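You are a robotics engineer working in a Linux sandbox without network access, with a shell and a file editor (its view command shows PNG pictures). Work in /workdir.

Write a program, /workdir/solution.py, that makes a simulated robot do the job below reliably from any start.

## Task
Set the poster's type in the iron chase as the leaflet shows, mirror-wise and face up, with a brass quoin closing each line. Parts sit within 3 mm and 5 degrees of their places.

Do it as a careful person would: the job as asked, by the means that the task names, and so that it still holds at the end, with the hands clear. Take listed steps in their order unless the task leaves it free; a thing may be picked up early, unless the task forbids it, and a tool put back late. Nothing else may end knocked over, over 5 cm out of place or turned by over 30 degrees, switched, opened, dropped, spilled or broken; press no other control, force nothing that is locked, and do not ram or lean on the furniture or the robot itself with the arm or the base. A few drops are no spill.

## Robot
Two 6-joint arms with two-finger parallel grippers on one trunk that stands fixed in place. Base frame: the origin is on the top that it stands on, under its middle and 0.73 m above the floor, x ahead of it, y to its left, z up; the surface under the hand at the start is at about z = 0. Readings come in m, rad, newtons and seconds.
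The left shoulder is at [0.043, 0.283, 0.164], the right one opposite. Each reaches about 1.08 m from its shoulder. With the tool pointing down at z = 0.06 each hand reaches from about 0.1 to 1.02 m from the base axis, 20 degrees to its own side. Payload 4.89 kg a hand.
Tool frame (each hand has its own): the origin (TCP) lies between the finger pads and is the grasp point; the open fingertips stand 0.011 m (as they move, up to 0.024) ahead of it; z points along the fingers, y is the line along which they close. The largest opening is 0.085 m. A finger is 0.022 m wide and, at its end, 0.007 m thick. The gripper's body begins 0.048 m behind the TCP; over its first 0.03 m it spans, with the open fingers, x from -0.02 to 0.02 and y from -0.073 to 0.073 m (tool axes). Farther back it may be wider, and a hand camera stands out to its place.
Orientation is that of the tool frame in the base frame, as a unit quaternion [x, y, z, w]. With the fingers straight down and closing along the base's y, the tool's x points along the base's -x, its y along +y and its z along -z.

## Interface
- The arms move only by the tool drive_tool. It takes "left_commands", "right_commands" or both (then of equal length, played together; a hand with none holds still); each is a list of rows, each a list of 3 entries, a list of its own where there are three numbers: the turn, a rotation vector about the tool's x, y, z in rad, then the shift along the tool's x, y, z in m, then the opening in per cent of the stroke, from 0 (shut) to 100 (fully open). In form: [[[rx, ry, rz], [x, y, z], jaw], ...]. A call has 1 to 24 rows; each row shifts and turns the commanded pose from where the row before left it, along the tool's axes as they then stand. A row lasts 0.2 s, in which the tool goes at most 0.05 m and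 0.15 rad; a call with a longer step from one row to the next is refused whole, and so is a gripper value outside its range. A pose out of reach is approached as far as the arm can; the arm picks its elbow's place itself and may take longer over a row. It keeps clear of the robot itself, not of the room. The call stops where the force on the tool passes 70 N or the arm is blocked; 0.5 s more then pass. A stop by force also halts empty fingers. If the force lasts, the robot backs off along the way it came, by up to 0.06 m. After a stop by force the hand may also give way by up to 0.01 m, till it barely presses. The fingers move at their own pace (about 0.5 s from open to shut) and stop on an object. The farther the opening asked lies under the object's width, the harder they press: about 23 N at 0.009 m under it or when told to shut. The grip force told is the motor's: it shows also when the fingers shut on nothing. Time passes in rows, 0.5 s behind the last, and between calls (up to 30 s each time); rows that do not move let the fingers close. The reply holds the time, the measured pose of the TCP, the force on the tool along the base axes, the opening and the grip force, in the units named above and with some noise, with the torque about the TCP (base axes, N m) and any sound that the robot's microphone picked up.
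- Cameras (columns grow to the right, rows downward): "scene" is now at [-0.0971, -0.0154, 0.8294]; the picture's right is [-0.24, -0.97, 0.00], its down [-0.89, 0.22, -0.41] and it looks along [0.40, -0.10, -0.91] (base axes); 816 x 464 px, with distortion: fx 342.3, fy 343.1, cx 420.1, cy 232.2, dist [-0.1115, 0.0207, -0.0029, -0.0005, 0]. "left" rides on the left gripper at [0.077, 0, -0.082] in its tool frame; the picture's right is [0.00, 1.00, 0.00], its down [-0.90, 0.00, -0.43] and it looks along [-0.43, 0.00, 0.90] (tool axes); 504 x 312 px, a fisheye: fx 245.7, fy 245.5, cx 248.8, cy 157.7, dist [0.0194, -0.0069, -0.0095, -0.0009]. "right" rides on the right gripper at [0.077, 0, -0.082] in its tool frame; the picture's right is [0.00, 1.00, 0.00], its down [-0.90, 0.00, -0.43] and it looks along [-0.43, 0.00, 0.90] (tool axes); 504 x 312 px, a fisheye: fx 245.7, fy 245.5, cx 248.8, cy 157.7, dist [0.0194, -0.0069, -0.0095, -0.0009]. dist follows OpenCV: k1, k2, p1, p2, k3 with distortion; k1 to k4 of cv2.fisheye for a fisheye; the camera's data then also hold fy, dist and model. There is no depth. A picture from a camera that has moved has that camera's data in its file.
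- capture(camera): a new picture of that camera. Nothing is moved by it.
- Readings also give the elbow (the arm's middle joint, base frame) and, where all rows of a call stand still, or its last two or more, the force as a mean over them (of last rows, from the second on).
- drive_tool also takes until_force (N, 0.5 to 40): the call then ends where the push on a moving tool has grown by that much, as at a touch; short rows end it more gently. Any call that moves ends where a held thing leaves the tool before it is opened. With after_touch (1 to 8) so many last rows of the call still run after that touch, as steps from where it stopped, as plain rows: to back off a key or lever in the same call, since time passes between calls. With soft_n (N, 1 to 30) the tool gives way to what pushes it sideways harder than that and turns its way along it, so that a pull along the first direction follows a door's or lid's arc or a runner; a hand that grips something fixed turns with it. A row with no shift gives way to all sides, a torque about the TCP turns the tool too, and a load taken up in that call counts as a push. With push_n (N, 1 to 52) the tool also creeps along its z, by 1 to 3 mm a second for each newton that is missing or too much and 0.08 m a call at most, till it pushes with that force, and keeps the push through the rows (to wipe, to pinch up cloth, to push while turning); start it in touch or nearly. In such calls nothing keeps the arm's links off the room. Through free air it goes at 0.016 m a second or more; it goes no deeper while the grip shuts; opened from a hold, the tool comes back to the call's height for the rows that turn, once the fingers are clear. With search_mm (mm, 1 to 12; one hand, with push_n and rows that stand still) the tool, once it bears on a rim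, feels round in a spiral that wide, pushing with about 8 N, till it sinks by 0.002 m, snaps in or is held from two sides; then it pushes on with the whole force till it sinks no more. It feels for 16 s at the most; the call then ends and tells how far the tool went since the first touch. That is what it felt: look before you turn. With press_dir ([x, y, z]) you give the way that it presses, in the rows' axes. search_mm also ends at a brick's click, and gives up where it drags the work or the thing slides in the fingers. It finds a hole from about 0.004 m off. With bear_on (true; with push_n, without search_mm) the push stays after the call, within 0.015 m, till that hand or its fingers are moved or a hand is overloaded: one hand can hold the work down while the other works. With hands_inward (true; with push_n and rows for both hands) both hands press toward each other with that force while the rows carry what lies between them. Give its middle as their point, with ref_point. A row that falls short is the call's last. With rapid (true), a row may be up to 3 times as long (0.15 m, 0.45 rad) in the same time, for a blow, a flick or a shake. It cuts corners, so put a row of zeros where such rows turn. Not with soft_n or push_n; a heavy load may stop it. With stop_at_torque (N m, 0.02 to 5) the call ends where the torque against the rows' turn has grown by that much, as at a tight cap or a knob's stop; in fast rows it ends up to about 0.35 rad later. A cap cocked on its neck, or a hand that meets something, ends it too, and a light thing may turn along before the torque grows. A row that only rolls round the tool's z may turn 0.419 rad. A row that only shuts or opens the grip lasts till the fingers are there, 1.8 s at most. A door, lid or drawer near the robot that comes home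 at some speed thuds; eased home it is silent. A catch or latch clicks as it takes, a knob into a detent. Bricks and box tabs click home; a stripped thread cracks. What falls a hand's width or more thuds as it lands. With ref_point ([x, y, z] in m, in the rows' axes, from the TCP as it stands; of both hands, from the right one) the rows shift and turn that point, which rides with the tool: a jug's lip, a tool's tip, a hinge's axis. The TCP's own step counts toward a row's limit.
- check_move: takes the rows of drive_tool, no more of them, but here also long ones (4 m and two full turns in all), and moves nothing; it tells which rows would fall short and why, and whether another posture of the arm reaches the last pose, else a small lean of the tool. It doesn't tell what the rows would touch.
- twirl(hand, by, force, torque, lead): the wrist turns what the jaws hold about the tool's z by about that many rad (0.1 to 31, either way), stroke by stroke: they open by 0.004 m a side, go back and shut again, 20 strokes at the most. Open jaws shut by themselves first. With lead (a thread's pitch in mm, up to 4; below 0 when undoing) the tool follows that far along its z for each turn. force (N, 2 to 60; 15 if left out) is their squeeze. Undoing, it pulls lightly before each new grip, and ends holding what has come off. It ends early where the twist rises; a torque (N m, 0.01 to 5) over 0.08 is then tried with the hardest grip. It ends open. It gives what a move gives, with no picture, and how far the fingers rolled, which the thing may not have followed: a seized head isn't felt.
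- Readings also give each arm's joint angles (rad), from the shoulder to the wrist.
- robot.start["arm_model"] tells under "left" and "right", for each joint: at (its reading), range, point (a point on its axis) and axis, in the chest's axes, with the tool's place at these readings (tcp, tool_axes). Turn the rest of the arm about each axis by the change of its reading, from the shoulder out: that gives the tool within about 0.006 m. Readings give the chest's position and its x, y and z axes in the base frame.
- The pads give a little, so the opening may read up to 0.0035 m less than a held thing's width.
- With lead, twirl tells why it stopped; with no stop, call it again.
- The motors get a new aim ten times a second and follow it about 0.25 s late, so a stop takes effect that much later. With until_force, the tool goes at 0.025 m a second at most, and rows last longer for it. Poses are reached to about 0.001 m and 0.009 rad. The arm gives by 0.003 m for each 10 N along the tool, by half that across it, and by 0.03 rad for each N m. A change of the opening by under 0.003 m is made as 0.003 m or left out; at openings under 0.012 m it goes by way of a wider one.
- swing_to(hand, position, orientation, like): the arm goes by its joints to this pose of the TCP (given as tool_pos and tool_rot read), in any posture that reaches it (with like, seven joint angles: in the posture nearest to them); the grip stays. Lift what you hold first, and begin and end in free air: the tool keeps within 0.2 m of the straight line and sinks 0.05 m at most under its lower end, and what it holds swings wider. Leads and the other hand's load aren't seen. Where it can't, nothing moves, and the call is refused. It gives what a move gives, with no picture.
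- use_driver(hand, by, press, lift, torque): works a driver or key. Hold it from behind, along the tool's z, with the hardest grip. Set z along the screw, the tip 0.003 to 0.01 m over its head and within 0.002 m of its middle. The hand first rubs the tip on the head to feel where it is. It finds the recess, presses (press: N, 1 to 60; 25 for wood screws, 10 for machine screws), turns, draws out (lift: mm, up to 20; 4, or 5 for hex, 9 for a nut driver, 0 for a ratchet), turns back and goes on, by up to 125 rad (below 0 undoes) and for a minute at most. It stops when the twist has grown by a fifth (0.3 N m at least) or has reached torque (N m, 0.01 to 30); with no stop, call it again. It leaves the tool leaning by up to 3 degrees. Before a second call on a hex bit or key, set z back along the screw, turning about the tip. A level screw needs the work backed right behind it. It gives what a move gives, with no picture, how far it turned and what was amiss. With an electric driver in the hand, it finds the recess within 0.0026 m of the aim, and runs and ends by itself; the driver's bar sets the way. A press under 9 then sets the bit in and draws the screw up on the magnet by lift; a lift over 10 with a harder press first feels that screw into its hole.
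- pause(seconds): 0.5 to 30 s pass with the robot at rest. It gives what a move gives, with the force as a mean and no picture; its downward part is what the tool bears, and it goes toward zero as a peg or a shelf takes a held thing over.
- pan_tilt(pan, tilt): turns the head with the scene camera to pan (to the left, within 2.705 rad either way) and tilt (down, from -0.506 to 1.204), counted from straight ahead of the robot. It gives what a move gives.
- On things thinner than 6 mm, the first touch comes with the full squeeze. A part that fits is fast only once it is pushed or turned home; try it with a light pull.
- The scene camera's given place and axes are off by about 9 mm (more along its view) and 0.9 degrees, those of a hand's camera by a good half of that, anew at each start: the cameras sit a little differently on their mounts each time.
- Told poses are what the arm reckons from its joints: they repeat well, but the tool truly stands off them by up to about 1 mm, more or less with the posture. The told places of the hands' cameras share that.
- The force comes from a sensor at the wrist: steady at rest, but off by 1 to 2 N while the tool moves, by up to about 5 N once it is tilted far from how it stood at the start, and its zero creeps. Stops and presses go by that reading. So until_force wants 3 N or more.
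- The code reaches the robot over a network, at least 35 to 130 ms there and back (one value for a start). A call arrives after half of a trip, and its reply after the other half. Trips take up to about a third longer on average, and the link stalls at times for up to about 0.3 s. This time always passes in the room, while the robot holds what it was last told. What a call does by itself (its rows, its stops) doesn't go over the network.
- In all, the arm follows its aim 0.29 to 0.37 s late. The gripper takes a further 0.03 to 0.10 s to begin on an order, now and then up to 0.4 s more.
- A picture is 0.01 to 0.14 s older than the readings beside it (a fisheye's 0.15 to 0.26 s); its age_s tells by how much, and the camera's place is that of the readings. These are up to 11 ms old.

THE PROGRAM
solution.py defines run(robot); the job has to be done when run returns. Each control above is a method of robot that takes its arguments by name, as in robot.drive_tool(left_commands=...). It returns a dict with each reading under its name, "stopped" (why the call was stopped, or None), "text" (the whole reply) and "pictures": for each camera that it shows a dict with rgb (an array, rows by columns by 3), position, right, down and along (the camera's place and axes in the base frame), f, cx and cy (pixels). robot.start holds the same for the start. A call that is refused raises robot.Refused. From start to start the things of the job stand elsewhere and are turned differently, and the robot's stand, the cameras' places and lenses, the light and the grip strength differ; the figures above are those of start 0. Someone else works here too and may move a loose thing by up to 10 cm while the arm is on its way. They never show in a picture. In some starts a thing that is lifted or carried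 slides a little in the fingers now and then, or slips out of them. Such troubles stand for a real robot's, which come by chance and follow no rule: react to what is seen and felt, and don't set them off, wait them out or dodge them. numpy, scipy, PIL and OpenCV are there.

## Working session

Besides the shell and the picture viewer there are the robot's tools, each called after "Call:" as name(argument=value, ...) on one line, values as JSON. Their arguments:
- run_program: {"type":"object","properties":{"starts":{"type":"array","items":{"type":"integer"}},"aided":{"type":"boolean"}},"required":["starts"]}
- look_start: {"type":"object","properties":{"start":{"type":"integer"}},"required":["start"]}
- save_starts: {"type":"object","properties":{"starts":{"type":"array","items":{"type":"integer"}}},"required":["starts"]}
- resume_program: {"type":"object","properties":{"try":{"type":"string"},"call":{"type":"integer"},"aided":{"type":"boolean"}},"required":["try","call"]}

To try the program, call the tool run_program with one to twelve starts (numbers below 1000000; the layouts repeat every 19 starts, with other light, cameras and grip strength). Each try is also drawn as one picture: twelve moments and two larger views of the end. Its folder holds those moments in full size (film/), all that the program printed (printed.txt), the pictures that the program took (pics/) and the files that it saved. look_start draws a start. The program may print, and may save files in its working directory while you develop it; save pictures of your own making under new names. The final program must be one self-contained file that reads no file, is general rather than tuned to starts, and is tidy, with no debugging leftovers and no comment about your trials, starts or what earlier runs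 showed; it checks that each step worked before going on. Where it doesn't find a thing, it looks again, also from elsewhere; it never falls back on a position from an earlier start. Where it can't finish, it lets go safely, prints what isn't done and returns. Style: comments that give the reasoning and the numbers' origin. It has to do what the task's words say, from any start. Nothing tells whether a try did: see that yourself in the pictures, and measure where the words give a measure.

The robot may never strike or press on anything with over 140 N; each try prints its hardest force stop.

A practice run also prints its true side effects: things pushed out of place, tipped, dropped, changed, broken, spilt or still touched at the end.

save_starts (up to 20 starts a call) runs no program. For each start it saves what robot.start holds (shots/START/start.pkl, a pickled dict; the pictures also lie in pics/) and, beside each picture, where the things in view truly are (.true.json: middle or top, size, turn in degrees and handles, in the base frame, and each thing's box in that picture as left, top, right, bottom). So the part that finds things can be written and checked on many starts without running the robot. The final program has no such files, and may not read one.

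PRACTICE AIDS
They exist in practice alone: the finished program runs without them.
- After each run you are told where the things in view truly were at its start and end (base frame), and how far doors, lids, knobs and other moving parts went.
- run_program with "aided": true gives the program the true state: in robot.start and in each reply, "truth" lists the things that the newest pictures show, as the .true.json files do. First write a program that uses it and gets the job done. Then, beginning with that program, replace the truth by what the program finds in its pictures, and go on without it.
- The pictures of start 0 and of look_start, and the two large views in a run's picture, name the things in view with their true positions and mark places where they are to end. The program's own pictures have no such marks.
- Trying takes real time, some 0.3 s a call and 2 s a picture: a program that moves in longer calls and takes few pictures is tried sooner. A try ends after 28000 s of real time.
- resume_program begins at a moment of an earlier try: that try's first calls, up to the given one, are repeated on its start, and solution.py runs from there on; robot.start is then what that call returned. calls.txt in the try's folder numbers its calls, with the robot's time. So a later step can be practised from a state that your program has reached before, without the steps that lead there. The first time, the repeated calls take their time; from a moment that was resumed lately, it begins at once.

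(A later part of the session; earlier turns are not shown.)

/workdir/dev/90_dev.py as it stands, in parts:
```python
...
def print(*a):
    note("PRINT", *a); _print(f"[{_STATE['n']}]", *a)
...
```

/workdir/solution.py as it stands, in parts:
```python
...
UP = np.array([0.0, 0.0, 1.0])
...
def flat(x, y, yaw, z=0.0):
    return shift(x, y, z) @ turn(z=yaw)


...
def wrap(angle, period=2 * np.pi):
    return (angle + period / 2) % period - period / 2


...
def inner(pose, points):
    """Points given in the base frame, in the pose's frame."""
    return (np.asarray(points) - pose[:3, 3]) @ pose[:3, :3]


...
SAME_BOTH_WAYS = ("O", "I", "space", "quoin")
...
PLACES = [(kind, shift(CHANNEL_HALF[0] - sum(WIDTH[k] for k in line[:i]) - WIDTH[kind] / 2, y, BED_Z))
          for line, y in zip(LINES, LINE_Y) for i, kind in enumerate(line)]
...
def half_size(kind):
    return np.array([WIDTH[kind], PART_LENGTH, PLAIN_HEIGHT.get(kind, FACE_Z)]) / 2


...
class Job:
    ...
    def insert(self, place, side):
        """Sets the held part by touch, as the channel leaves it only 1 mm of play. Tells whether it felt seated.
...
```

Call:
run_program(starts=[100,101,102,103,104,105,106,107,108,109,110,111], aided=false)

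```text
start 100: the program ran to its end; ended at 779 s after 513 calls; force stops 0; side effects: none; picture: runs/022_start100/film.png
truly, at the start (base frame, m): iron chase middle [0.301, -0.029, 0.009], turned -87.0 degrees; letter r type block middle [0.088, -0.12, 0.012], turned -113.0 degrees; letter o type block middle [0.382, -0.314, 0.012], turned 147.0 degrees; letter d type block middle [0.246, -0.246, 0.012], turned 142.0 degrees; letter a type block middle [0.447, -0.104, 0.012], turned 99.0 degrees; blank space block middle [0.34, 0.264, 0.01], turned -77.0 degrees; letter d type block middle [0.42, -0.226, 0.012], turned -60.0 degrees; letter e type block middle [0.253, -0.38, 0.012], turned 108.0 degrees; brass quoin middle [0.144, -0.048, 0.01], turned 167.0 degrees; letter l type block middle [0.525, 0.332, 0.012], turned 24.0 degrees; letter e type block middle [0.242, 0.27, 0.012], turned 12.0 degrees; letter i type block middle [0.181, 0.219, 0.012], turned 111.0 degrees; letter u type block middle [0.455, 0.314, 0.012], turned -172.0 degrees; letter r type block middle [0.31, 0.201, 0.012], turned 99.0 degrees; letter a type block middle [0.118, 0.164, 0.012], turned 16.0 degrees; brass quoin middle [0.187, -0.163, 0.01], turned 11.0 degrees
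truly, at the end (base frame, m): iron chase middle [0.301, -0.029, 0.009], turned -87.0 degrees; letter r type block middle [0.267, 0.006, 0.02], turned -87.0 degrees; letter o type block middle [0.337, -0.087, 0.02], turned 93.0 degrees; letter d type block middle [0.331, 0.015, 0.02], turned -87.0 degrees; letter a type block middle [0.265, 0.034, 0.02], turned -87.0 degrees; blank space block middle [0.332, -0.008, 0.018], turned -87.0 degrees; letter d type block middle [0.335, -0.06, 0.02], turned -87.0 degrees; letter e type block middle [0.272, -0.095, 0.02], turned -87.0 degrees; brass quoin middle [0.264, 0.059, 0.018], turned -88.0 degrees; letter l type block middle [0.273, -0.119, 0.02], turned -87.0 degrees; letter e type block middle [0.329, 0.041, 0.02], turned -87.0 degrees; letter i type block middle [0.271, -0.074, 0.02], turned 93.0 degrees; letter t type block middle [0.27, -0.051, 0.02], turned -87.0 degrees; letter u type block middle [0.268, -0.022, 0.02], turned -87.0 degrees; letter r type block middle [0.338, -0.115, 0.02], turned -87.0 degrees; letter a type block middle [0.334, -0.032, 0.02], turned -87.0 degrees
Both lines are set and closed.

start 101: the program ran to its end; ended at 725 s after 496 calls; force stops 0; side effects: none; picture: runs/022_start101/film.png
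truly, at the start (base frame, m): iron chase middle [0.349, -0.039, 0.009], turned -94.0 degrees; letter r type block middle [0.441, -0.217, 0.012], turned 170.0 degrees; letter o type block middle [0.388, -0.502, 0.012], turned 31.0 degrees; letter d type block middle [0.338, -0.321, 0.012], turned -20.0 degrees; letter a type block middle [0.272, -0.361, 0.012], turned -61.0 degrees; blank space block middle [0.493, 0.231, 0.01], turned -26.0 degrees; letter d type block middle [0.199, -0.209, 0.012], turned 147.0 degrees; letter e type block middle [0.447, -0.408, 0.012], turned -89.0 degrees; brass quoin middle [0.331, 0.354, 0.01], turned 164.0 degrees; letter l type block middle [0.373, 0.163, 0.012], turned -108.0 degrees; letter e type block middle [0.144, 0.225, 0.012], turned -104.0 degrees; letter i type block middle [0.139, -0.078, 0.012], turned -123.0 degrees; letter t type block middle [0.468, -0.012, 0.012], turned -179.0 degrees; letter u type block middle [0.085, 0.152, 0.012], turned -69.0 degrees; letter r type block middle [0.488, 0.13, 0.012], turned 85.0 degrees; letter a type block middle [0.255, 0.228, 0.012], turned -112.0 degrees
truly, at the end (base frame, m): iron chase middle [0.349, -0.039, 0.009], turned -94.0 degrees; letter r type block middle [0.376, -0.129, 0.02], turned -94.0 degrees; letter o type block middle [0.377, -0.102, 0.02], turned 86.0 degrees; letter d type block middle [0.379, -0.074, 0.02], turned -94.0 degrees; letter a type block middle [0.321, 0.028, 0.02], turned -94.0 degrees; blank space block middle [0.382, -0.022, 0.018], turned -94.0 degrees; letter d type block middle [0.384, 0.001, 0.02], turned -94.0 degrees; letter e type block middle [0.386, 0.026, 0.02], turned -94.0 degrees; brass quoin middle [0.322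, 0.053, 0.018], turned 86.0 degrees; letter l type block middle [0.311, -0.126, 0.02], turned -94.0 degrees; letter e type block middle [0.313, -0.101, 0.02], turned -94.0 degrees; letter i type block middle [0.314, -0.08, 0.02], turned 86.0 degrees; letter t type block middle [0.315, -0.057, 0.02], turned -94.0 degrees; letter u type block middle [0.317, -0.029, 0.02], turned -94.0 degrees; letter r type block middle [0.319, 0.0, 0.02], turned -94.0 degrees; letter a type block middle [0.381, -0.047, 0.02], turned -94.0 degrees
Both lines are set and closed.

start 102: the program ran to its end; ended at 732 s after 485 calls; force stops 0; side effects: none; picture: runs/022_start102/film.png
truly, at the start (base frame, m): iron chase middle [0.37, -0.019, 0.009], turned -89.0 degrees; letter r type block middle [0.44, -0.443, 0.012], turned 43.0 degrees; letter o type block middle [0.546, -0.281, 0.012], turned -178.0 degrees; letter d type block middle [0.487, -0.003, 0.012], turned -166.0 degrees; letter a type block middle [0.22, -0.347, 0.012], turned -55.0 degrees; blank space block middle [0.304, 0.184, 0.01], turned 1.0 degrees; letter d type block middle [0.323, -0.237, 0.012], turned -44.0 degrees; letter e type block middle [0.426, -0.295, 0.012], turned 180.0 degrees; brass quoin middle [0.36, 0.158, 0.01], turned 14.0 degrees; letter l type block middle [0.395, 0.303, 0.012], turned 51.0 degrees; letter e type block middle [0.432, 0.185, 0.012], turned 160.0 degrees; letter i type block middle [0.201, 0.145, 0.012], turned 30.0 degrees; letter t type block middle [0.252, -0.189, 0.012], turned 124.0 degrees; letter u type block middle [0.171, -0.027, 0.012], turned -167.0 degrees; letter r type block middle [0.479, 0.341, 0.012], turned -102.0 degrees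; letter a type block middle [0.191, 0.25, 0.012], turned 62.0 degrees
truly, at the end (base frame, m): iron chase middle [0.37, -0.019, 0.009], turned -89.0 degrees; letter r type block middle [0.404, -0.106, 0.02], turned -89.0 degrees; letter o type block middle [0.404, -0.079, 0.02], turned -89.0 degrees; letter d type block middle [0.403, -0.052, 0.02], turned -89.0 degrees; letter a type block middle [0.337, 0.045, 0.02], turned -89.0 degrees; blank space block middle [0.402, 0.001, 0.018], turned -89.0 degrees; letter d type block middle [0.402, 0.024, 0.02], turned -89.0 degrees; letter e type block middle [0.339, -0.084, 0.02], turned -89.0 degrees; brass quoin middle [0.401, 0.072, 0.018], turned 92.0 degrees; letter l type block middle [0.34, -0.109, 0.02], turned -89.0 degrees; letter e type block middle [0.402, 0.049, 0.02], turned -89.0 degrees; letter i type block middle [0.339, -0.063, 0.02], turned -89.0 degrees; letter t type block middle [0.338, -0.04, 0.02], turned -89.0 degrees; letter u type block middle [0.338, -0.011, 0.02], turned -89.0 degrees; letter r type block middle [0.337, 0.017, 0.02], turned -89.0 degrees; letter a type block middle [0.403, -0.024, 0.02], turned -89.0 degrees
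Both lines are set and closed.

start 103: the program ran to its end; ended at 1261 s after 801 calls; force stops 0; side effects: none; picture: runs/022_start103/film.png
truly, at the start (base frame, m): iron chase middle [0.355, -0.1, 0.009], turned -90.0 degrees; letter r type block middle [0.361, -0.4, 0.012], turned -143.0 degrees; letter o type block middle [0.505, 0.02, 0.012], turned 166.0 degrees; letter d type block middle [0.476, -0.125, 0.012], turned 98.0 degrees; letter a type block middle [0.286, -0.348, 0.012], turned -129.0 degrees; blank space block middle [0.506, 0.131, 0.01], turned 24.0 degrees; letter d type block middle [0.204, -0.158, 0.012], turned 128.0 degrees; letter e type block middle [0.175, -0.427, 0.012], turned 33.0 degrees; brass quoin middle [0.276, 0.066, 0.01], turned 176.0 degrees; letter l type block middle [0.296, 0.157, 0.012], turned -93.0 degrees; letter e type block middle [0.577, 0.139, 0.012], turned -60.0 degrees; letter i type block middle [0.209, 0.054, 0.012], turned -40.0 degrees; letter t type block middle [0.365, -0.293, 0.012], turned -104.0 degrees; letter u type block middle [0.328, 0.348, 0.012], turned -106.0 degrees; letter r type block middle [0.206, -0.054, 0.012], turned -100.0 degrees; letter a type block middle [0.4, 0.229, 0.012], turned 175.0 degrees
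truly, at the end (base frame, m): iron chase middle [0.355, -0.1, 0.009], turned -90.0 degrees; letter r type block middle [0.387, -0.188, 0.02], turned -90.0 degrees; letter o type block middle [0.387, -0.16, 0.02], turned 90.0 degrees; letter d type block middle [0.388, -0.133, 0.02], turned -90.0 degrees; letter a type block middle [0.323, -0.035, 0.02], turned -90.0 degrees; blank space block middle [0.387, -0.081, 0.018], turned 90.0 degrees; letter d type block middle [0.387, -0.057, 0.02], turned -90.0 degrees; letter e type block middle [0.322, -0.164, 0.02], turned -90.0 degrees; brass quoin middle [0.323, -0.01, 0.018], turned 90.0 degrees; letter l type block middle [0.323, -0.189, 0.02], turned -90.0 degrees; letter e type block middle [0.388, -0.032, 0.02], turned -90.0 degrees; letter i type block middle [0.323, -0.143, 0.02], turned -90.0 degrees; letter t type block middle [0.323, -0.12, 0.02], turned -90.0 degrees; letter u type block middle [0.322, -0.091, 0.02], turned -90.0 degrees; letter r type block middle [0.322, -0.063, 0.02], turned -90.0 degrees; letter a type block middle [0.388, -0.105, 0.02], turned -90.0 degrees
Trying again: the space has slid in the fingers.
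Trying again: the E is not in its place.
Trying again: the fingers closed to 15 mm on the E.
Both lines are set and closed.

start 104: the program ran to its end; ended at 667 s after 492 calls; force stops 0; side effects: none; picture: runs/022_start104/film.png
truly, at the start (base frame, m): iron chase middle [0.362, 0.002, 0.009], turned -92.0 degrees; letter r type block middle [0.423, -0.274, 0.012], turned -22.0 degrees; letter o type block middle [0.215, -0.31, 0.012], turned 111.0 degrees; letter d type block middle [0.238, 0.021, 0.012], turned 70.0 degrees; letter a type block middle [0.202, -0.095, 0.012], turned 11.0 degrees; blank space block middle [0.275, 0.374, 0.01], turned -98.0 degrees; letter d type block middle [0.335, -0.317, 0.012], turned -114.0 degrees; letter e type block middle [0.497, -0.088, 0.012], turned 14.0 degrees; brass quoin middle [0.393, 0.291, 0.01], turned 84.0 degrees; letter l type block middle [0.505, 0.382, 0.012], turned -26.0 degrees; letter e type block middle [0.151, -0.033, 0.012], turned -116.0 degrees; letter i type block middle [0.394, 0.237, 0.012], turned -31.0 degrees; letter t type block middle [0.259, -0.207, 0.012], turned -131.0 degrees; letter u type block middle [0.231, 0.181, 0.012], turned -127.0 degrees; letter r type block middle [0.32, 0.198, 0.012], turned -59.0 degrees; letter a type block middle [0.486, 0.192, 0.012], turned -106.0 degrees
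truly, at the end (base frame, m): iron chase middle [0.362, 0.002, 0.009], turned -92.0 degrees; letter r type block middle [0.392, -0.086, 0.02], turned -92.0 degrees; letter o type block middle [0.393, -0.059, 0.02], turned 88.0 degrees; letter d type block middle [0.394, -0.032, 0.02], turned -92.0 degrees; letter a type block middle [0.332, 0.069, 0.02], turned -92.0 degrees; blank space block middle [0.395, 0.02, 0.018], turned -92.0 degrees; letter d type block middle [0.397, 0.044, 0.02], turned -92.0 degrees; letter e type block middle [0.398, 0.069, 0.02], turned -92.0 degrees; brass quoin middle [0.398, 0.091, 0.018], turned 89.0 degrees; letter l type block middle [0.327, -0.085, 0.02], turned -92.0 degrees; letter e type block middle [0.328, -0.061, 0.02], turned -92.0 degrees; letter i type block middle [0.328, -0.04, 0.02], turned -92.0 degrees; letter t type block middle [0.329, -0.017, 0.02], turned -92.0 degrees; letter u type block middle [0.33, 0.012, 0.02], turned -92.0 degrees; letter r type block middle [0.331, 0.041, 0.02], turned -92.0 degrees; letter a type block middle [0.395, -0.004, 0.02], turned -92.0 degrees
Both lines are set and closed.

start 105: the program ran to its end; ended at 713 s after 513 calls; force stops 0; side effects: none; picture: runs/022_start105/film.png
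truly, at the start (base frame, m): iron chase middle [0.351, 0.013, 0.009], turned -95.0 degrees; letter r type block middle [0.327, -0.368, 0.012], turned -58.0 degrees; letter o type block middle [0.505, -0.205, 0.012], turned -108.0 degrees; letter d type block middle [0.388, -0.309, 0.012], turned -107.0 degrees; letter a type block middle [0.359, -0.438, 0.012], turned -95.0 degrees; blank space block middle [0.37, 0.233, 0.01], turned 166.0 degrees; letter d type block middle [0.38, -0.229, 0.012], turned -138.0 degrees; letter e type block middle [0.183, -0.216, 0.012], turned -110.0 degrees; brass quoin middle [0.451, 0.197, 0.01], turned 151.0 degrees; letter l type block middle [0.498, 0.101, 0.012], turned -143.0 degrees; letter e type block middle [0.34, 0.304, 0.012], turned 35.0 degrees; letter i type block middle [0.598, 0.277, 0.012], turned 83.0 degrees; letter t type block middle [0.19, -0.039, 0.012], turned -13.0 degrees; letter u type block middle [0.197, 0.338, 0.012], turned 168.0 degrees; letter r type block middle [0.184, 0.07, 0.012], turned -178.0 degrees; letter a type block middle [0.492, 0.381, 0.012], turned 150.0 degrees
truly, at the end (base frame, m): iron chase middle [0.351, 0.013, 0.009], turned -95.0 degrees; letter r type block middle [0.322, 0.053, 0.02], turned -95.0 degrees; letter o type block middle [0.379, -0.05, 0.02], turned -95.0 degrees; letter d type block middle [0.388, 0.052, 0.02], turned -95.0 degrees; letter a type block middle [0.383, 0.005, 0.02], turned -95.0 degrees; blank space block middle [0.386, 0.029, 0.018], turned 85.0 degrees; letter d type block middle [0.38, -0.023, 0.02], turned -95.0 degrees; letter e type block middle [0.313, -0.048, 0.02], turned -95.0 degrees; brass quoin middle [0.393, 0.099,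 0.018], turned 85.0 degrees; letter l type block middle [0.311, -0.073, 0.02], turned -95.0 degrees; letter e type block middle [0.39, 0.077, 0.02], turned -95.0 degrees; letter i type block middle [0.315, -0.027, 0.02], turned 85.0 degrees; letter t type block middle [0.317, -0.004, 0.02], turned -95.0 degrees; letter u type block middle [0.32, 0.025, 0.02], turned -95.0 degrees; letter r type block middle [0.376, -0.078, 0.02], turned -95.0 degrees; letter a type block middle [0.325, 0.081, 0.02], turned -95.0 degrees
Both lines are set and closed.

start 106: the program ran to its end; ended at 821 s after 566 calls; force stops 0; side effects: none; picture: runs/022_start106/film.png
truly, at the start (base frame, m): iron chase middle [0.305, -0.05, 0.009], turned -90.0 degrees; letter r type block middle [0.206, -0.28, 0.012], turned 50.0 degrees; letter o type block middle [0.323, -0.262, 0.012], turned 69.0 degrees; letter d type block middle [0.259, -0.359, 0.012], turned 118.0 degrees; letter a type block middle [0.086, -0.225, 0.012], turned -147.0 degrees; blank space block middle [0.379, 0.223, 0.01], turned -80.0 degrees; letter d type block middle [0.236, -0.436, 0.012], turned -108.0 degrees; letter e type block middle [0.235, -0.219, 0.012], turned -99.0 degrees; brass quoin middle [0.195, -0.034, 0.01], turned -10.0 degrees; letter l type block middle [0.319, 0.136, 0.012], turned -49.0 degrees; letter e type block middle [0.155, 0.269, 0.012], turned -155.0 degrees; letter i type block middle [0.257, 0.162, 0.012], turned 3.0 degrees; letter t type block middle [0.138, -0.038, 0.012], turned 93.0 degrees; letter u type block middle [0.081, 0.162, 0.012], turned -79.0 degrees; letter r type block middle [0.062, 0.223, 0.012], turned 44.0 degrees;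 letter a type block middle [0.248, 0.378, 0.012], turned 156.0 degrees
truly, at the end (base frame, m): iron chase middle [0.305, -0.05, 0.009], turned -90.0 degrees; letter r type block middle [0.338, -0.138, 0.02], turned -90.0 degrees; letter o type block middle [0.338, -0.11, 0.02], turned 90.0 degrees; letter d type block middle [0.337, -0.083, 0.02], turned -90.0 degrees; letter a type block middle [0.337, -0.055, 0.02], turned -90.0 degrees; blank space block middle [0.338, -0.031, 0.018], turned -90.0 degrees; letter d type block middle [0.338, -0.007, 0.02], turned -90.0 degrees; letter e type block middle [0.337, 0.018, 0.02], turned -90.0 degrees; brass quoin middle [0.337, 0.04, 0.018], turned 90.0 degrees; letter l type block middle [0.273, -0.139, 0.02], turned -90.0 degrees; letter e type block middle [0.273, -0.114, 0.02], turned -90.0 degrees; letter i type block middle [0.273, -0.093, 0.02], turned -90.0 degrees; letter t type block middle [0.273, -0.07, 0.02], turned -90.0 degrees; letter u type block middle [0.273, -0.041, 0.02], turned -90.0 degrees; letter r type block middle [0.273, -0.013, 0.02], turned -90.0 degrees; letter a type block middle [0.272, 0.015, 0.02], turned -90.0 degrees
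Trying again: the right arm has no free way.
Trying again: the right arm has no free way.
Both lines are set and closed.

start 107: the program ran to its end; ended at 781 s after 521 calls; force stops 0; side effects: none; picture: runs/022_start107/film.png
truly, at the start (base frame, m): iron chase middle [0.274, 0.095, 0.009], turned 7.0 degrees; letter r type block middle [0.409, -0.374, 0.012], turned 117.0 degrees; letter o type block middle [0.481, -0.192, 0.012], turned 53.0 degrees; letter d type block middle [0.345, -0.23, 0.012], turned 68.0 degrees; letter a type block middle [0.422, -0.143, 0.012], turned 170.0 degrees; blank space block middle [0.322, 0.27, 0.01], turned 145.0 degrees; letter d type block middle [0.235, -0.228, 0.012], turned -74.0 degrees; letter e type block middle [0.085, -0.002, 0.012], turned -155.0 degrees; brass quoin middle [0.384, -0.047, 0.01], turned -173.0 degrees; letter l type block middle [0.477, 0.219, 0.012], turned -88.0 degrees; letter e type block middle [0.055, 0.105, 0.012], turned 142.0 degrees; letter i type block middle [0.354, 0.396, 0.012], turned -150.0 degrees; letter t type block middle [0.05, -0.112, 0.012], turned 165.0 degrees; letter u type block middle [0.284, 0.412, 0.012], turned 111.0 degrees; letter r type block middle [0.259, -0.052, 0.012], turned 104.0 degrees; letter a type block middle [0.484, 0.136, 0.012], turned -122.0 degrees
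truly, at the end (base frame, m): iron chase middle [0.274, 0.095, 0.009], turned 7.0 degrees; letter r type block middle [0.241, 0.059, 0.02], turned 7.0 degrees; letter o type block middle [0.33, 0.135, 0.02], turned 7.0 degrees; letter d type block middle [0.303, 0.132, 0.02], turned 7.0 degrees; letter a type block middle [0.213, 0.055, 0.02], turned 7.0 degrees; blank space block middle [0.251, 0.125, 0.018], turned -173.0 degrees; letter d type block middle [0.228, 0.122, 0.02], turned 7.0 degrees; letter e type block middle [0.342, 0.071, 0.02], turned 7.0 degrees; brass quoin middle [0.181, 0.116, 0.018], turned -173.0 degrees; letter l type block middle [0.366, 0.075, 0.02], turned 7.0 degrees; letter e type block middle [0.203, 0.119, 0.02], turned 7.0 degrees; letter i type block middle [0.321, 0.069, 0.02], turned -173.0 degrees; letter t type block middle [0.298, 0.066, 0.02], turned 7.0 degrees; letter u type block middle [0.27, 0.062, 0.02], turned 7.0 degrees; letter r type block middle [0.357, 0.139, 0.02], turned 7.0 degrees; letter a type block middle [0.275, 0.129, 0.02], turned 7.0 degrees
Both lines are set and closed.

start 108: the program ran to its end; ended at 786 s after 567 calls; force stops 0; side effects: none; picture: runs/022_start108/film.png
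truly, at the start (base frame, m): iron chase middle [0.354, 0.023, 0.009], turned -89.0 degrees; letter r type block middle [0.328, -0.343, 0.012], turned -60.0 degrees; letter o type block middle [0.3, -0.195, 0.012], turned -115.0 degrees; letter d type block middle [0.518, -0.022, 0.012], turned -92.0 degrees; letter a type block middle [0.448, -0.232, 0.012], turned 134.0 degrees; blank space block middle [0.399, 0.248, 0.01], turned 63.0 degrees; letter d type block middle [0.206, -0.351, 0.012], turned 92.0 degrees; letter e type block middle [0.143, -0.143, 0.012], turned 80.0 degrees; brass quoin middle [0.186, 0.096, 0.01], turned 32.0 degrees; letter l type block middle [0.51, 0.371, 0.012], turned -43.0 degrees; letter e type block middle [0.171, 0.032, 0.012], turned -39.0 degrees; letter i type block middle [0.155, 0.215, 0.012], turned -16.0 degrees; letter t type block middle [0.206, -0.058, 0.012], turned 177.0 degrees; letter u type block middle [0.332, 0.303, 0.012], turned 67.0 degrees; letter r type block middle [0.267, 0.239, 0.012], turned -106.0 degrees; letter a type block middle [0.472, 0.243, 0.012], turned 169.0 degrees
truly, at the end (base frame, m): iron chase middle [0.354, 0.023, 0.009], turned -89.0 degrees; letter r type block middle [0.388, -0.064, 0.02], turned -89.0 degrees; letter o type block middle [0.387, -0.037, 0.02], turned -89.0 degrees; letter d type block middle [0.387, -0.01, 0.02], turned -89.0 degrees; letter a type block middle [0.32, 0.088, 0.02], turned -89.0 degrees; blank space block middle [0.386, 0.043, 0.018], turned 91.0 degrees; letter d type block middle [0.386, 0.066, 0.02], turned -89.0 degrees; letter e type block middle [0.322, -0.042, 0.02], turned -89.0 degrees; brass quoin middle [0.319, 0.112, 0.018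], turned 91.0 degrees; letter l type block middle [0.323, -0.066, 0.02], turned -89.0 degrees; letter e type block middle [0.386, 0.091, 0.02], turned -89.0 degrees; letter i type block middle [0.322, -0.021, 0.02], turned -89.0 degrees; letter t type block middle [0.322, 0.002, 0.02], turned -89.0 degrees; letter u type block middle [0.321, 0.031, 0.02], turned -89.0 degrees; letter r type block middle [0.321, 0.06, 0.02], turned -89.0 degrees; letter a type block middle [0.387, 0.018, 0.02], turned -89.0 degrees
Trying again: the fingers closed to 33 mm on the L.
Both lines are set and closed.

start 109: the program ran to its end; ended at 751 s after 515 calls; force stops 0; side effects: none; picture: runs/022_start109/film.png
truly, at the start (base frame, m): iron chase middle [0.197, -0.005, 0.009], turned 1.0 degrees; letter r type block middle [0.304, -0.152, 0.012], turned -130.0 degrees; letter o type block middle [0.223, -0.305, 0.012], turned 9.0 degrees; letter d type block middle [0.206, -0.123, 0.012], turned -109.0 degrees; letter a type block middle [0.491, -0.249, 0.012], turned -98.0 degrees; blank space block middle [0.412, 0.296, 0.01], turned 29.0 degrees; letter d type block middle [0.462, -0.157, 0.012], turned -172.0 degrees; letter e type block middle [0.259, -0.392, 0.012], turned 114.0 degrees; brass quoin middle [0.305, 0.19, 0.01], turned -39.0 degrees; letter e type block middle [0.282, 0.127, 0.012], turned 39.0 degrees; letter i type block middle [0.46, 0.0, 0.012], turned 124.0 degrees; letter t type block middle [0.121, -0.136, 0.012], turned -154.0 degrees; letter u type block middle [0.396, -0.007, 0.012], turned 136.0 degrees; letter r type block middle [0.379, 0.071, 0.012], turned -12.0 degrees; letter a type block middle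 [0.186, 0.276, 0.012], turned 133.0 degrees; brass quoin middle [0.466, -0.312, 0.01], turned 152.0 degrees
truly, at the end (base frame, m): iron chase middle [0.197, -0.005, 0.009], turned 1.0 degrees; letter r type block middle [0.16, -0.038, 0.02], turned 1.0 degrees; letter o type block middle [0.257, 0.028, 0.02], turned 1.0 degrees; letter d type block middle [0.23, 0.027, 0.02], turned 1.0 degrees; letter a type block middle [0.202, 0.027, 0.02], turned 1.0 degrees; blank space block middle [0.177, 0.027, 0.018], turned -179.0 degrees; letter d type block middle [0.154, 0.027, 0.02], turned 1.0 degrees; letter e type block middle [0.262, -0.037, 0.02], turned 1.0 degrees; brass quoin middle [0.106, 0.026, 0.018], turned 0.0 degrees; letter l type block middle [0.286, -0.037, 0.02], turned 1.0 degrees; letter e type block middle [0.129, 0.027, 0.02], turned 1.0 degrees; letter i type block middle [0.241, -0.038, 0.02], turned 1.0 degrees; letter t type block middle [0.218, -0.038, 0.02], turned 1.0 degrees; letter u type block middle [0.189, -0.038, 0.02], turned 1.0 degrees; letter r type block middle [0.284, 0.028, 0.02], turned 1.0 degrees; letter a type block middle [0.132, -0.039, 0.02], turned 1.0 degrees
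Both lines are set and closed.

start 110: the program ran to its end; ended at 708 s after 497 calls; force stops 0; side effects: none; picture: runs/022_start110/film.png
truly, at the start (base frame, m): iron chase middle [0.327, -0.121, 0.009], turned 5.0 degrees; letter r type block middle [0.496, -0.391, 0.012], turned -102.0 degrees; letter o type block middle [0.306, -0.468, 0.012], turned 15.0 degrees; letter d type block middle [0.227, -0.26, 0.012], turned -63.0 degrees; letter a type block middle [0.527, -0.508, 0.012], turned 136.0 degrees; blank space block middle [0.201, 0.228, 0.01], turned 123.0 degrees; letter d type block middle [0.455, -0.279, 0.012], turned -174.0 degrees; letter e type block middle [0.116, -0.227, 0.012], turned -54.0 degrees; brass quoin middle [0.462, 0.051, 0.01], turned -41.0 degrees; letter l type block middle [0.415, 0.219, 0.012], turned 115.0 degrees; letter e type block middle [0.164, 0.143, 0.012], turned 154.0 degrees; letter i type block middle [0.367, 0.075, 0.012], turned 42.0 degrees; letter t type block middle [0.322, -0.25, 0.012], turned -43.0 degrees; letter u type block middle [0.182, 0.022, 0.012], turned -35.0 degrees; letter r type block middle [0.201, 0.293, 0.012], turned -92.0 degrees; letter a type block middle [0.261, 0.14, 0.012], turned -124.0 degrees
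truly, at the end (base frame, m): iron chase middle [0.327, -0.121, 0.009], turned 5.0 degrees; letter r type block middle [0.412, -0.081, 0.02], turned 5.0 degrees; letter o type block middle [0.384, -0.084, 0.02], turned 5.0 degrees; letter d type block middle [0.282, -0.093, 0.02], turned 5.0 degrees; letter a type block middle [0.265, -0.159, 0.02], turned 5.0 degrees; blank space block middle [0.305, -0.09, 0.018], turned 5.0 degrees; letter d type block middle [0.357, -0.086, 0.02], turned 5.0 degrees; letter e type block middle [0.257, -0.094, 0.02], turned 5.0 degrees; brass quoin middle [0.234, -0.097, 0.018], turned 5.0 degrees; letter l type block middle [0.418, -0.145, 0.02], turned 5.0 degrees; letter e type block middle [0.394, -0.148, 0.02], turned 5.0 degrees; letter i type block middle [0.373, -0.15, 0.02], turned 5.0 degrees; letter t type block middle [0.35, -0.152, 0.02], turned 5.0 degrees; letter u type block middle [0.321, -0.155, 0.02], turned 5.0 degrees; letter r type block middle [0.293, -0.157, 0.02], turned 5.0 degrees; letter a type block middle [0.329, -0.088, 0.02], turned 5.0 degrees
Both lines are set and closed.

start 111: the program ran to its end; ended at 820 s after 550 calls; force stops 0; side effects: none; picture: runs/022_start111/film.png
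truly, at the start (base frame, m): iron chase middle [0.325, 0.174, 0.009], turned -1.0 degrees; letter r type block middle [0.19, 0.06, 0.012], turned 92.0 degrees; letter o type block middle [0.4, -0.234, 0.012], turned 8.0 degrees; letter d type block middle [0.311, -0.151, 0.012], turned -97.0 degrees; letter a type block middle [0.432, 0.004, 0.012], turned 32.0 degrees; blank space block middle [0.214, 0.481, 0.01], turned -145.0 degrees; letter d type block middle [0.149, -0.088, 0.012], turned -179.0 degrees; letter e type block middle [0.207, -0.218, 0.012], turned 149.0 degrees; brass quoin middle [0.447, 0.386, 0.01], turned -66.0 degrees; letter l type block middle [0.565, 0.421, 0.012], turned 180.0 degrees; letter e type block middle [0.118, 0.089, 0.012], turned 169.0 degrees; letter i type block middle [0.341, 0.387, 0.012], turned -4.0 degrees; letter t type block middle [0.483, -0.169, 0.012], turned 52.0 degrees; letter u type block middle [0.452, 0.299, 0.012], turned 127.0 degrees; letter r type block middle [0.497, 0.083, 0.012], turned -130.0 degrees; letter a type block middle [0.175, 0.338, 0.012], turned 174.0 degrees
truly, at the end (base frame, m): iron chase middle [0.325, 0.174, 0.009], turned -1.0 degrees; letter r type block middle [0.287, 0.142, 0.02], turned -1.0 degrees; letter o type block middle [0.386, 0.205, 0.02], turned -1.0 degrees; letter d type block middle [0.359, 0.206, 0.02], turned -1.0 degrees; letter a type block middle [0.331, 0.206, 0.02], turned -1.0 degrees; blank space block middle [0.306, 0.207, 0.018], turned 179.0 degrees; letter d type block middle [0.283, 0.207, 0.02], turned -1.0 degrees; letter e type block middle [0.389, 0.14, 0.02], turned -1.0 degrees; brass quoin middle [0.234, 0.143, 0.018], turned -1.0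 degrees; letter l type block middle [0.413, 0.14, 0.02], turned -1.0 degrees; letter e type block middle [0.258, 0.208, 0.02], turned -1.0 degrees; letter i type block middle [0.368, 0.141, 0.02], turned -1.0 degrees; letter t type block middle [0.345, 0.141, 0.02], turned -1.0 degrees; letter u type block middle [0.316, 0.142, 0.02], turned -1.0 degrees; letter r type block middle [0.413, 0.205, 0.02], turned -1.0 degrees; letter a type block middle [0.259, 0.143, 0.02], turned -1.0 degrees
Both lines are set and closed.
```

```bash
cd /workdir && ls runs/022_start100 runs/022_start100/film; cat runs/022_start103/printed.txt | cut -c1-300; ls dev; grep -rl "truly" runs/022_start100 | head
```

```text
runs/022_start100:
calls.txt
film
film.png
pics
printed.txt
solution.py

runs/022_start100/film:
00_0s.png
01_33s.png
02_62s.png
03_105s.png
04_136s.png
05_195s.png
06_246s.png
07_344s.png
08_424s.png
09_581s.png
10_681s.png
11_779s.png
Trying again: the space has slid in the fingers.
Trying again: the E is not in its place.
Trying again: the fingers closed to 15 mm on the E.
Both lines are set and closed.
90_dev.py
91_inject.py
92_move.py
93_gauge.py
94_giveup.py
base.py
build.sh
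cal1.py
cam.py
col.py
coll.py
coll2.py
exp1.py
feas.py
feas2.py
feas3.py
feas4.py
feas5.py
feas6.py
final.sh
gl1.py
kin.py
lib.py
log.py
mont.py
orth19.py
replay.py
stats.py
sub.py
t1.py
t10.py
t11.py
t12.py
t2.py
t3.py
t4.py
t5.py
t6.py
t7.py
t8.py
t9.py
tri.py
tri2.py
val.py
runs/022_start100/solution.py
```

View /workdir/runs/022_start103/film.png

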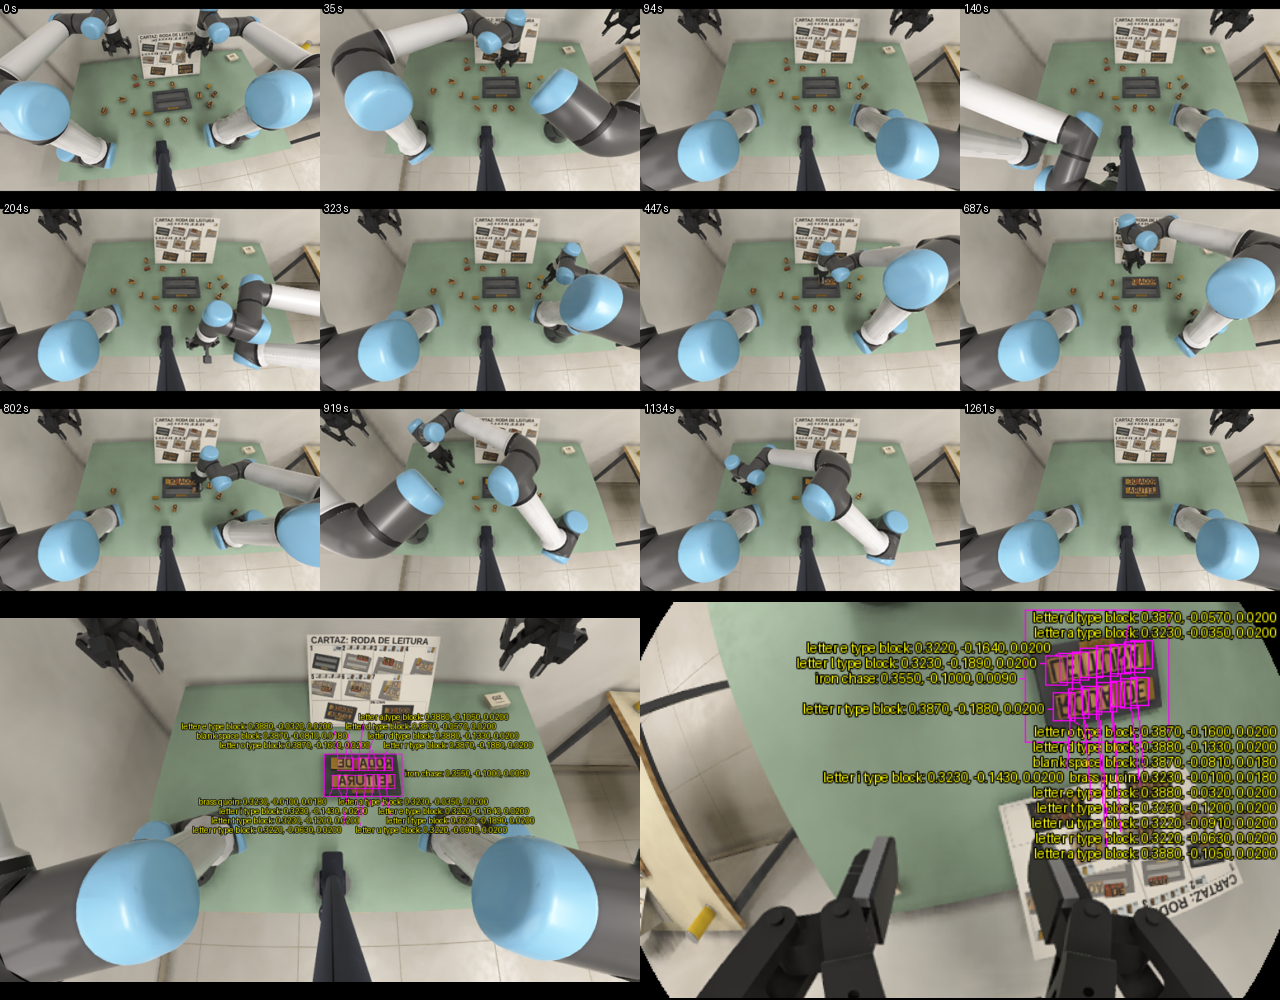

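```bash
cd /workdir && cat > dev/ends.txt <<'EOF'
100 0.301 -0.029 -87; R .267 .006 .02 -87; O .337 -.087 .02 93; D .331 .015 .02 -87; A .265 .034 .02 -87; space .332 -.008 .018 -87; D .335 -.06 .02 -87; E .272 -.095 .02 -87; quoin .264 .059 .018 -88; L .273 -.119 .02 -87; E .329 .041 .02 -87; I .271 -.074 .02 93; T .27 -.051 .02 -87; U .268 -.022 .02 -87; R .338 -.115 .02 -87; A .334 -.032 .02 -87
101 .349 -.039 -94; R .376 -.129 .02 -94; O .377 -.102 .02 86; D .379 -.074 .02 -94; A .321 .028 .02 -94; space .382 -.022 .018 -94; D .384 .001 .02 -94; E .386 .026 .02 -94; quoin .322 .053 .018 86; L .311 -.126 .02 -94; E .313 -.101 .02 -94; I .314 -.08 .02 86; T .315 -.057 .02 -94; U .317 -.029 .02 -94; R .319 0 .02 -94; A .381 -.047 .02 -94
102 .37 -.019 -89; R .404 -.106 .02 -89; O .404 -.079 .02 -89; D .403 -.052 .02 -89; A .337 .045 .02 -89; space .402 .001 .018 -89; D .402 .024 .02 -89; E .339 -.084 .02 -89; quoin .401 .072 .018 92; L .34 -.109 .02 -89; E .402 .049 .02 -89; I .339 -.063 .02 -89; T .338 -.04 .02 -89; U .338 -.011 .02 -89; R .337 .017 .02 -89; A .403 -.024 .02 -89
103 .355 -.1 -90; R .387 -.188 .02 -90; O .387 -.16 .02 90; D .388 -.133 .02 -90; A .323 -.035 .02 -90; space .387 -.081 .018 90; D .387 -.057 .02 -90; E .322 -.164 .02 -90; quoin .323 -.01 .018 90; L .323 -.189 .02 -90; E .388 -.032 .02 -90; I .323 -.143 .02 -90; T .323 -.12 .02 -90; U .322 -.091 .02 -90; R .322 -.063 .02 -90; A .388 -.105 .02 -90
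104 .362 .002 -92; R .392 -.086 .02 -92; O .393 -.059 .02 88; D .394 -.032 .02 -92; A .332 .069 .02 -92; space .395 .02 .018 -92; D .397 .044 .02 -92; E .398 .069 .02 -92; quoin .398 .091 .018 89; L .327 -.085 .02 -92; E .328 -.061 .02 -92; I .328 -.04 .02 -92; T .329 -.017 .02 -92; U .33 .012 .02 -92; R .331 .041 .02 -92; A .395 -.004 .02 -92
105 .351 .013 -95; R .322 .053 .02 -95; O .379 -.05 .02 -95; D .388 .052 .02 -95; A .383 .005 .02 -95; space .386 .029 .018 85; D .38 -.023 .02 -95; E .313 -.048 .02 -95; quoin .393 .099 .018 85; L .311 -.073 .02 -95; E .39 .077 .02 -95; I .315 -.027 .02 85; T .317 -.004 .02 -95; U .32 .025 .02 -95; R .376 -.078 .02 -95; A .325 .081 .02 -95
106 .305 -.05 -90; R .338 -.138 .02 -90; O .338 -.11 .02 90; D .337 -.083 .02 -90; A .337 -.055 .02 -90; space .338 -.031 .018 -90; D .338 -.007 .02 -90; E .337 .018 .02 -90; quoin .337 .04 .018 90; L .273 -.139 .02 -90; E .273 -.114 .02 -90; I .273 -.093 .02 -90; T .273 -.07 .02 -90; U .273 -.041 .02 -90; R .273 -.013 .02 -90; A .272 .015 .02 -90
107 .274 .095 7; R .241 .059 .02 7; O .33 .135 .02 7; D .303 .132 .02 7; A .213 .055 .02 7; space .251 .125 .018 -173; D .228 .122 .02 7; E .342 .071 .02 7; quoin .181 .116 .018 -173; L .366 .075 .02 7; E .203 .119 .02 7; I .321 .069 .02 -173; T .298 .066 .02 7; U .27 .062 .02 7; R .357 .139 .02 7; A .275 .129 .02 7
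108 .354 .023 -89; R .388 -.064 .02 -89; O .387 -.037 .02 -89; D .387 -.01 .02 -89; A .32 .088 .02 -89; space .386 .043 .018 91; D .386 .066 .02 -89; E .322 -.042 .02 -89; quoin .319 .112 .018 91; L .323 -.066 .02 -89; E .386 .091 .02 -89; I .322 -.021 .02 -89; T .322 .002 .02 -89; U .321 .031 .02 -89; R .321 .06 .02 -89; A .387 .018 .02 -89
109 .197 -.005 1; R .16 -.038 .02 1; O .257 .028 .02 1; D .23 .027 .02 1; A .202 .027 .02 1; space .177 .027 .018 -179; D .154 .027 .02 1; E .262 -.037 .02 1; quoin .106 .026 .018 0; L .286 -.037 .02 1; E .129 .027 .02 1; I .241 -.038 .02 1; T .218 -.038 .02 1; U .189 -.038 .02 1; R .284 .028 .02 1; A .132 -.039 .02 1
110 .327 -.121 5; R .412 -.081 .02 5; O .384 -.084 .02 5; D .282 -.093 .02 5; A .265 -.159 .02 5; space .305 -.09 .018 5; D .357 -.086 .02 5; E .257 -.094 .02 5; quoin .234 -.097 .018 5; L .418 -.145 .02 5; E .394 -.148 .02 5; I .373 -.15 .02 5; T .35 -.152 .02 5; U .321 -.155 .02 5; R .293 -.157 .02 5; A .329 -.088 .02 5
111 .325 .174 -1; R .287 .142 .02 -1; O .386 .205 .02 -1; D .359 .206 .02 -1; A .331 .206 .02 -1; space .306 .207 .018 179; D .283 .207 .02 -1; E .389 .14 .02 -1; quoin .234 .143 .018 -1; L .413 .14 .02 -1; E .258 .208 .02 -1; I .368 .141 .02 -1; T .345 .141 .02 -1; U .316 .142 .02 -1; R .413 .205 .02 -1; A .259 .143 .02 -1
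EOF
cat > dev/ends.py <<'EOF'
import sys; sys.path.insert(0,'/workdir'); sys.dont_write_bytecode=True
from solution import *
for line in open('/workdir/dev/ends.txt'):
    head,*parts=[p.split() for p in line.split(';')]
    ch=flat(float(head[1]),float(head[2]),np.radians(float(head[3])))
    used=set(); worst=0; wa=0
    for k,x,y,z,a in parts:
        p=inner(ch,[float(x),float(y),float(z)])
        d,i=min((np.linalg.norm(p-pl[:3,3]-half_size(k)[2]*UP),i) for i,(kk,pl) in enumerate(PLACES) if kk==k)
        used.add(i); worst=max(worst,d); wa=max(wa,abs(wrap(float(a)-float(head[3]),180 if k in SAME_BOTH_WAYS else 360)))
    print(head[0],'places',len(used),'unlisted',[(i,PLACES[i][0]) for i in range(16) if i not in used],'worst %.1f mm %.0f deg'%(worst*1000,wa))
EOF
python3 dev/ends.py
cat > dev/endmont.py <<'EOF'
import sys,glob,cv2,numpy as np
ims=[]
for d in sys.argv[2:]:
    f=sorted(glob.glob(d+'/pics/*.png'),key=lambda f:int(f.split('/')[-1].split('_')[0]))[-1]
    im=cv2.imread(f); im=cv2.resize(im,(504,312))[0:250,42:462].copy()
    cv2.putText(im,d.split('start')[-1],(4,18),0,0.7,(0,0,255),2); ims.append(im)
while len(ims)%3: ims.append(0*ims[0])
cv2.imwrite(sys.argv[1],np.vstack([np.hstack(ims[i:i+3]) for i in range(0,len(ims),3)]))
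EOF
python3 dev/endmont.py /tmp/ends_a.png runs/022_start1*; ls runs/022_start103/pics | wc -l; ls runs/022_start103/pics | tail -4
```

```text
100 places 15 unlisted [(7, 'quoin')] worst 1.1 mm 1 deg
101 places 15 unlisted [(7, 'quoin')] worst 1.4 mm 0 deg
102 places 15 unlisted [(15, 'quoin')] worst 1.4 mm 1 deg
103 places 15 unlisted [(7, 'quoin')] worst 0.9 mm 0 deg
104 places 15 unlisted [(15, 'quoin')] worst 1.3 mm 1 deg
105 places 15 unlisted [(15, 'quoin')] worst 2.0 mm 0 deg
106 places 15 unlisted [(15, 'quoin')] worst 0.9 mm 0 deg
107 places 15 unlisted [(15, 'quoin')] worst 1.6 mm 0 deg
108 places 15 unlisted [(7, 'quoin')] worst 1.0 mm 0 deg
109 places 15 unlisted [(15, 'quoin')] worst 1.4 mm 1 deg
110 places 15 unlisted [(15, 'quoin')] worst 1.0 mm 0 deg
111 places 15 unlisted [(7, 'quoin')] worst 0.9 mm 0 deg
244
849_right.json
849_right.png
853_right.json
853_right.png
```

View /tmp/ends_a.png

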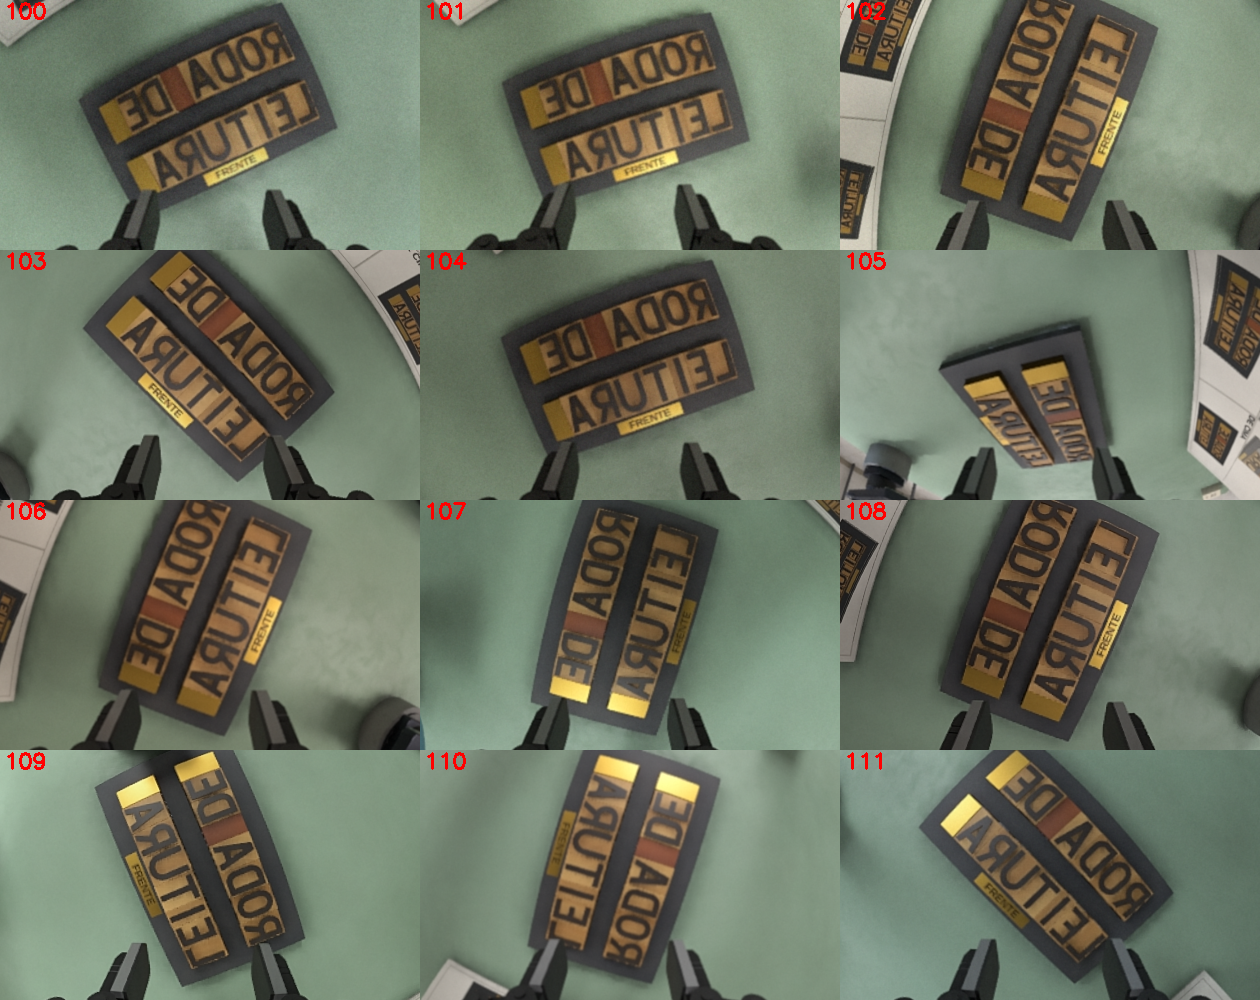

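```bash
cd /workdir && head -c 600 runs/022_start103/calls.txt; echo; grep -n "capture" runs/022_start103/calls.txt | awk '{print $1,$2,$3,$4,$5,$6,$7}' | cut -c1-60 | sed -n 1,130p | paste - - - | column -t | cut -c1-200; ls runs/022_start103/pics/*.png | sed 's/.*\///' | tr '\n' ' '
```

```text
1 1.1 s drive_tool
2 1.2 s check_move
3 3.8 s drive_tool
4 5.0 s drive_tool
5 5.1 s check_move
6 7.3 s drive_tool
7 8.5 s pan_tilt
8 8.6 s capture
9 9.8 s check_move
10 14.2 s drive_tool
11 15.3 s pause
12 15.4 s capture
13 15.7 s check_move
14 17.4 s drive_tool
15 17.5 s check_move
16 22.5 s drive_tool
17 23.6 s pause
18 23.7 s capture
19 23.9 s check_move
20 25.7 s drive_tool
21 26.8 s pause
22 26.9 s capture
23 27.2 s check_move
24 30.0 s drive_tool
25 31.1 s pause
26 31.2 s capture
27 31.5 s check_move
28 34.1 s drive_tool
29 35.2 s pause
30 35.3 s capture
31 35.6 s check_move
32 41.2 s dr
000_left.png 000_right.png 000_scene.png 009_scene.png 014_left.png 021_left.png 025_left.png 030_left.png 035_left.png 045_right.png 050_right.png 054_right.png 059_right.png 063_right.png 068_right.png 069_scene.png 076_left.png 083_right.png 088_right.png 095_right.png 105_left.png 110_left.png 119_right.png 123_right.png 132_left.png 140_right.png 144_right.png 152_left.png 160_right.png 165_right.png 174_left.png 179_left.png 187_right.png 193_right.png 197_right.png 202_right.png 206_right.png 211_right.png 221_right.png 231_right.png 235_right.png 246_right.png 256_right.png 260_right.png 272_right.png 281_right.png 286_right.png 296_right.png 306_right.png 310_right.png 321_right.png 325_right.png 333_right.png 337_right.png 348_right.png 356_right.png 367_right.png 376_right.png 380_right.png 392_right.png 401_right.png 406_right.png 416_right.png 425_right.png 431_right.png 435_right.png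 439_right.png 444_right.png 448_right.png 453_right.png 457_right.png 467_right.png 477_right.png 481_right.png 491_right.png 500_right.png 505_right.png 515_right.png 527_right.png 531_right.png 542_right.png 551_right.png 562_right.png 569_right.png 570_scene.png 574_right.png 578_right.png 583_right.png 587_right.png 591_right.png 603_right.png 612_right.png 616_right.png 624_right.png 638_right.png 643_right.png 649_right.png 658_right.png 670_right.png 679_right.png 683_right.png 694_right.png 703_right.png 707_right.png 718_right.png 727_right.png 731_right.png 741_right.png 750_right.png 756_right.png 767_right.png 776_right.png 780_right.png 790_right.png 799_right.png 803_right.png 814_right.png 823_right.png 827_right.png 837_right.png 849_right.png 853_right.png bash: column: command not found
```

```bash
cd /workdir && cat > /tmp/m.py <<'EOF'
import sys,cv2,numpy as np,glob
d=sys.argv[2]; ims=[]
for n in sys.argv[3:]:
    f=glob.glob(f'{d}/pics/{n}_*.png')[0]
    im=cv2.resize(cv2.imread(f),(504,312))[0:280,62:442].copy(); cv2.putText(im,n,(4,18),0,0.7,(0,0,255),2); ims.append(im)
while len(ims)%4: ims.append(0*ims[0])
cv2.imwrite(sys.argv[1],np.vstack([np.hstack(ims[i:i+4]) for i in range(0,len(ims),4)]))
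EOF
python3 /tmp/m.py /tmp/m103.png runs/022_start103 406 416 425 431 435 444 457 467 477 481 491 500 505 515 562 569
```

```text
(no output)
```

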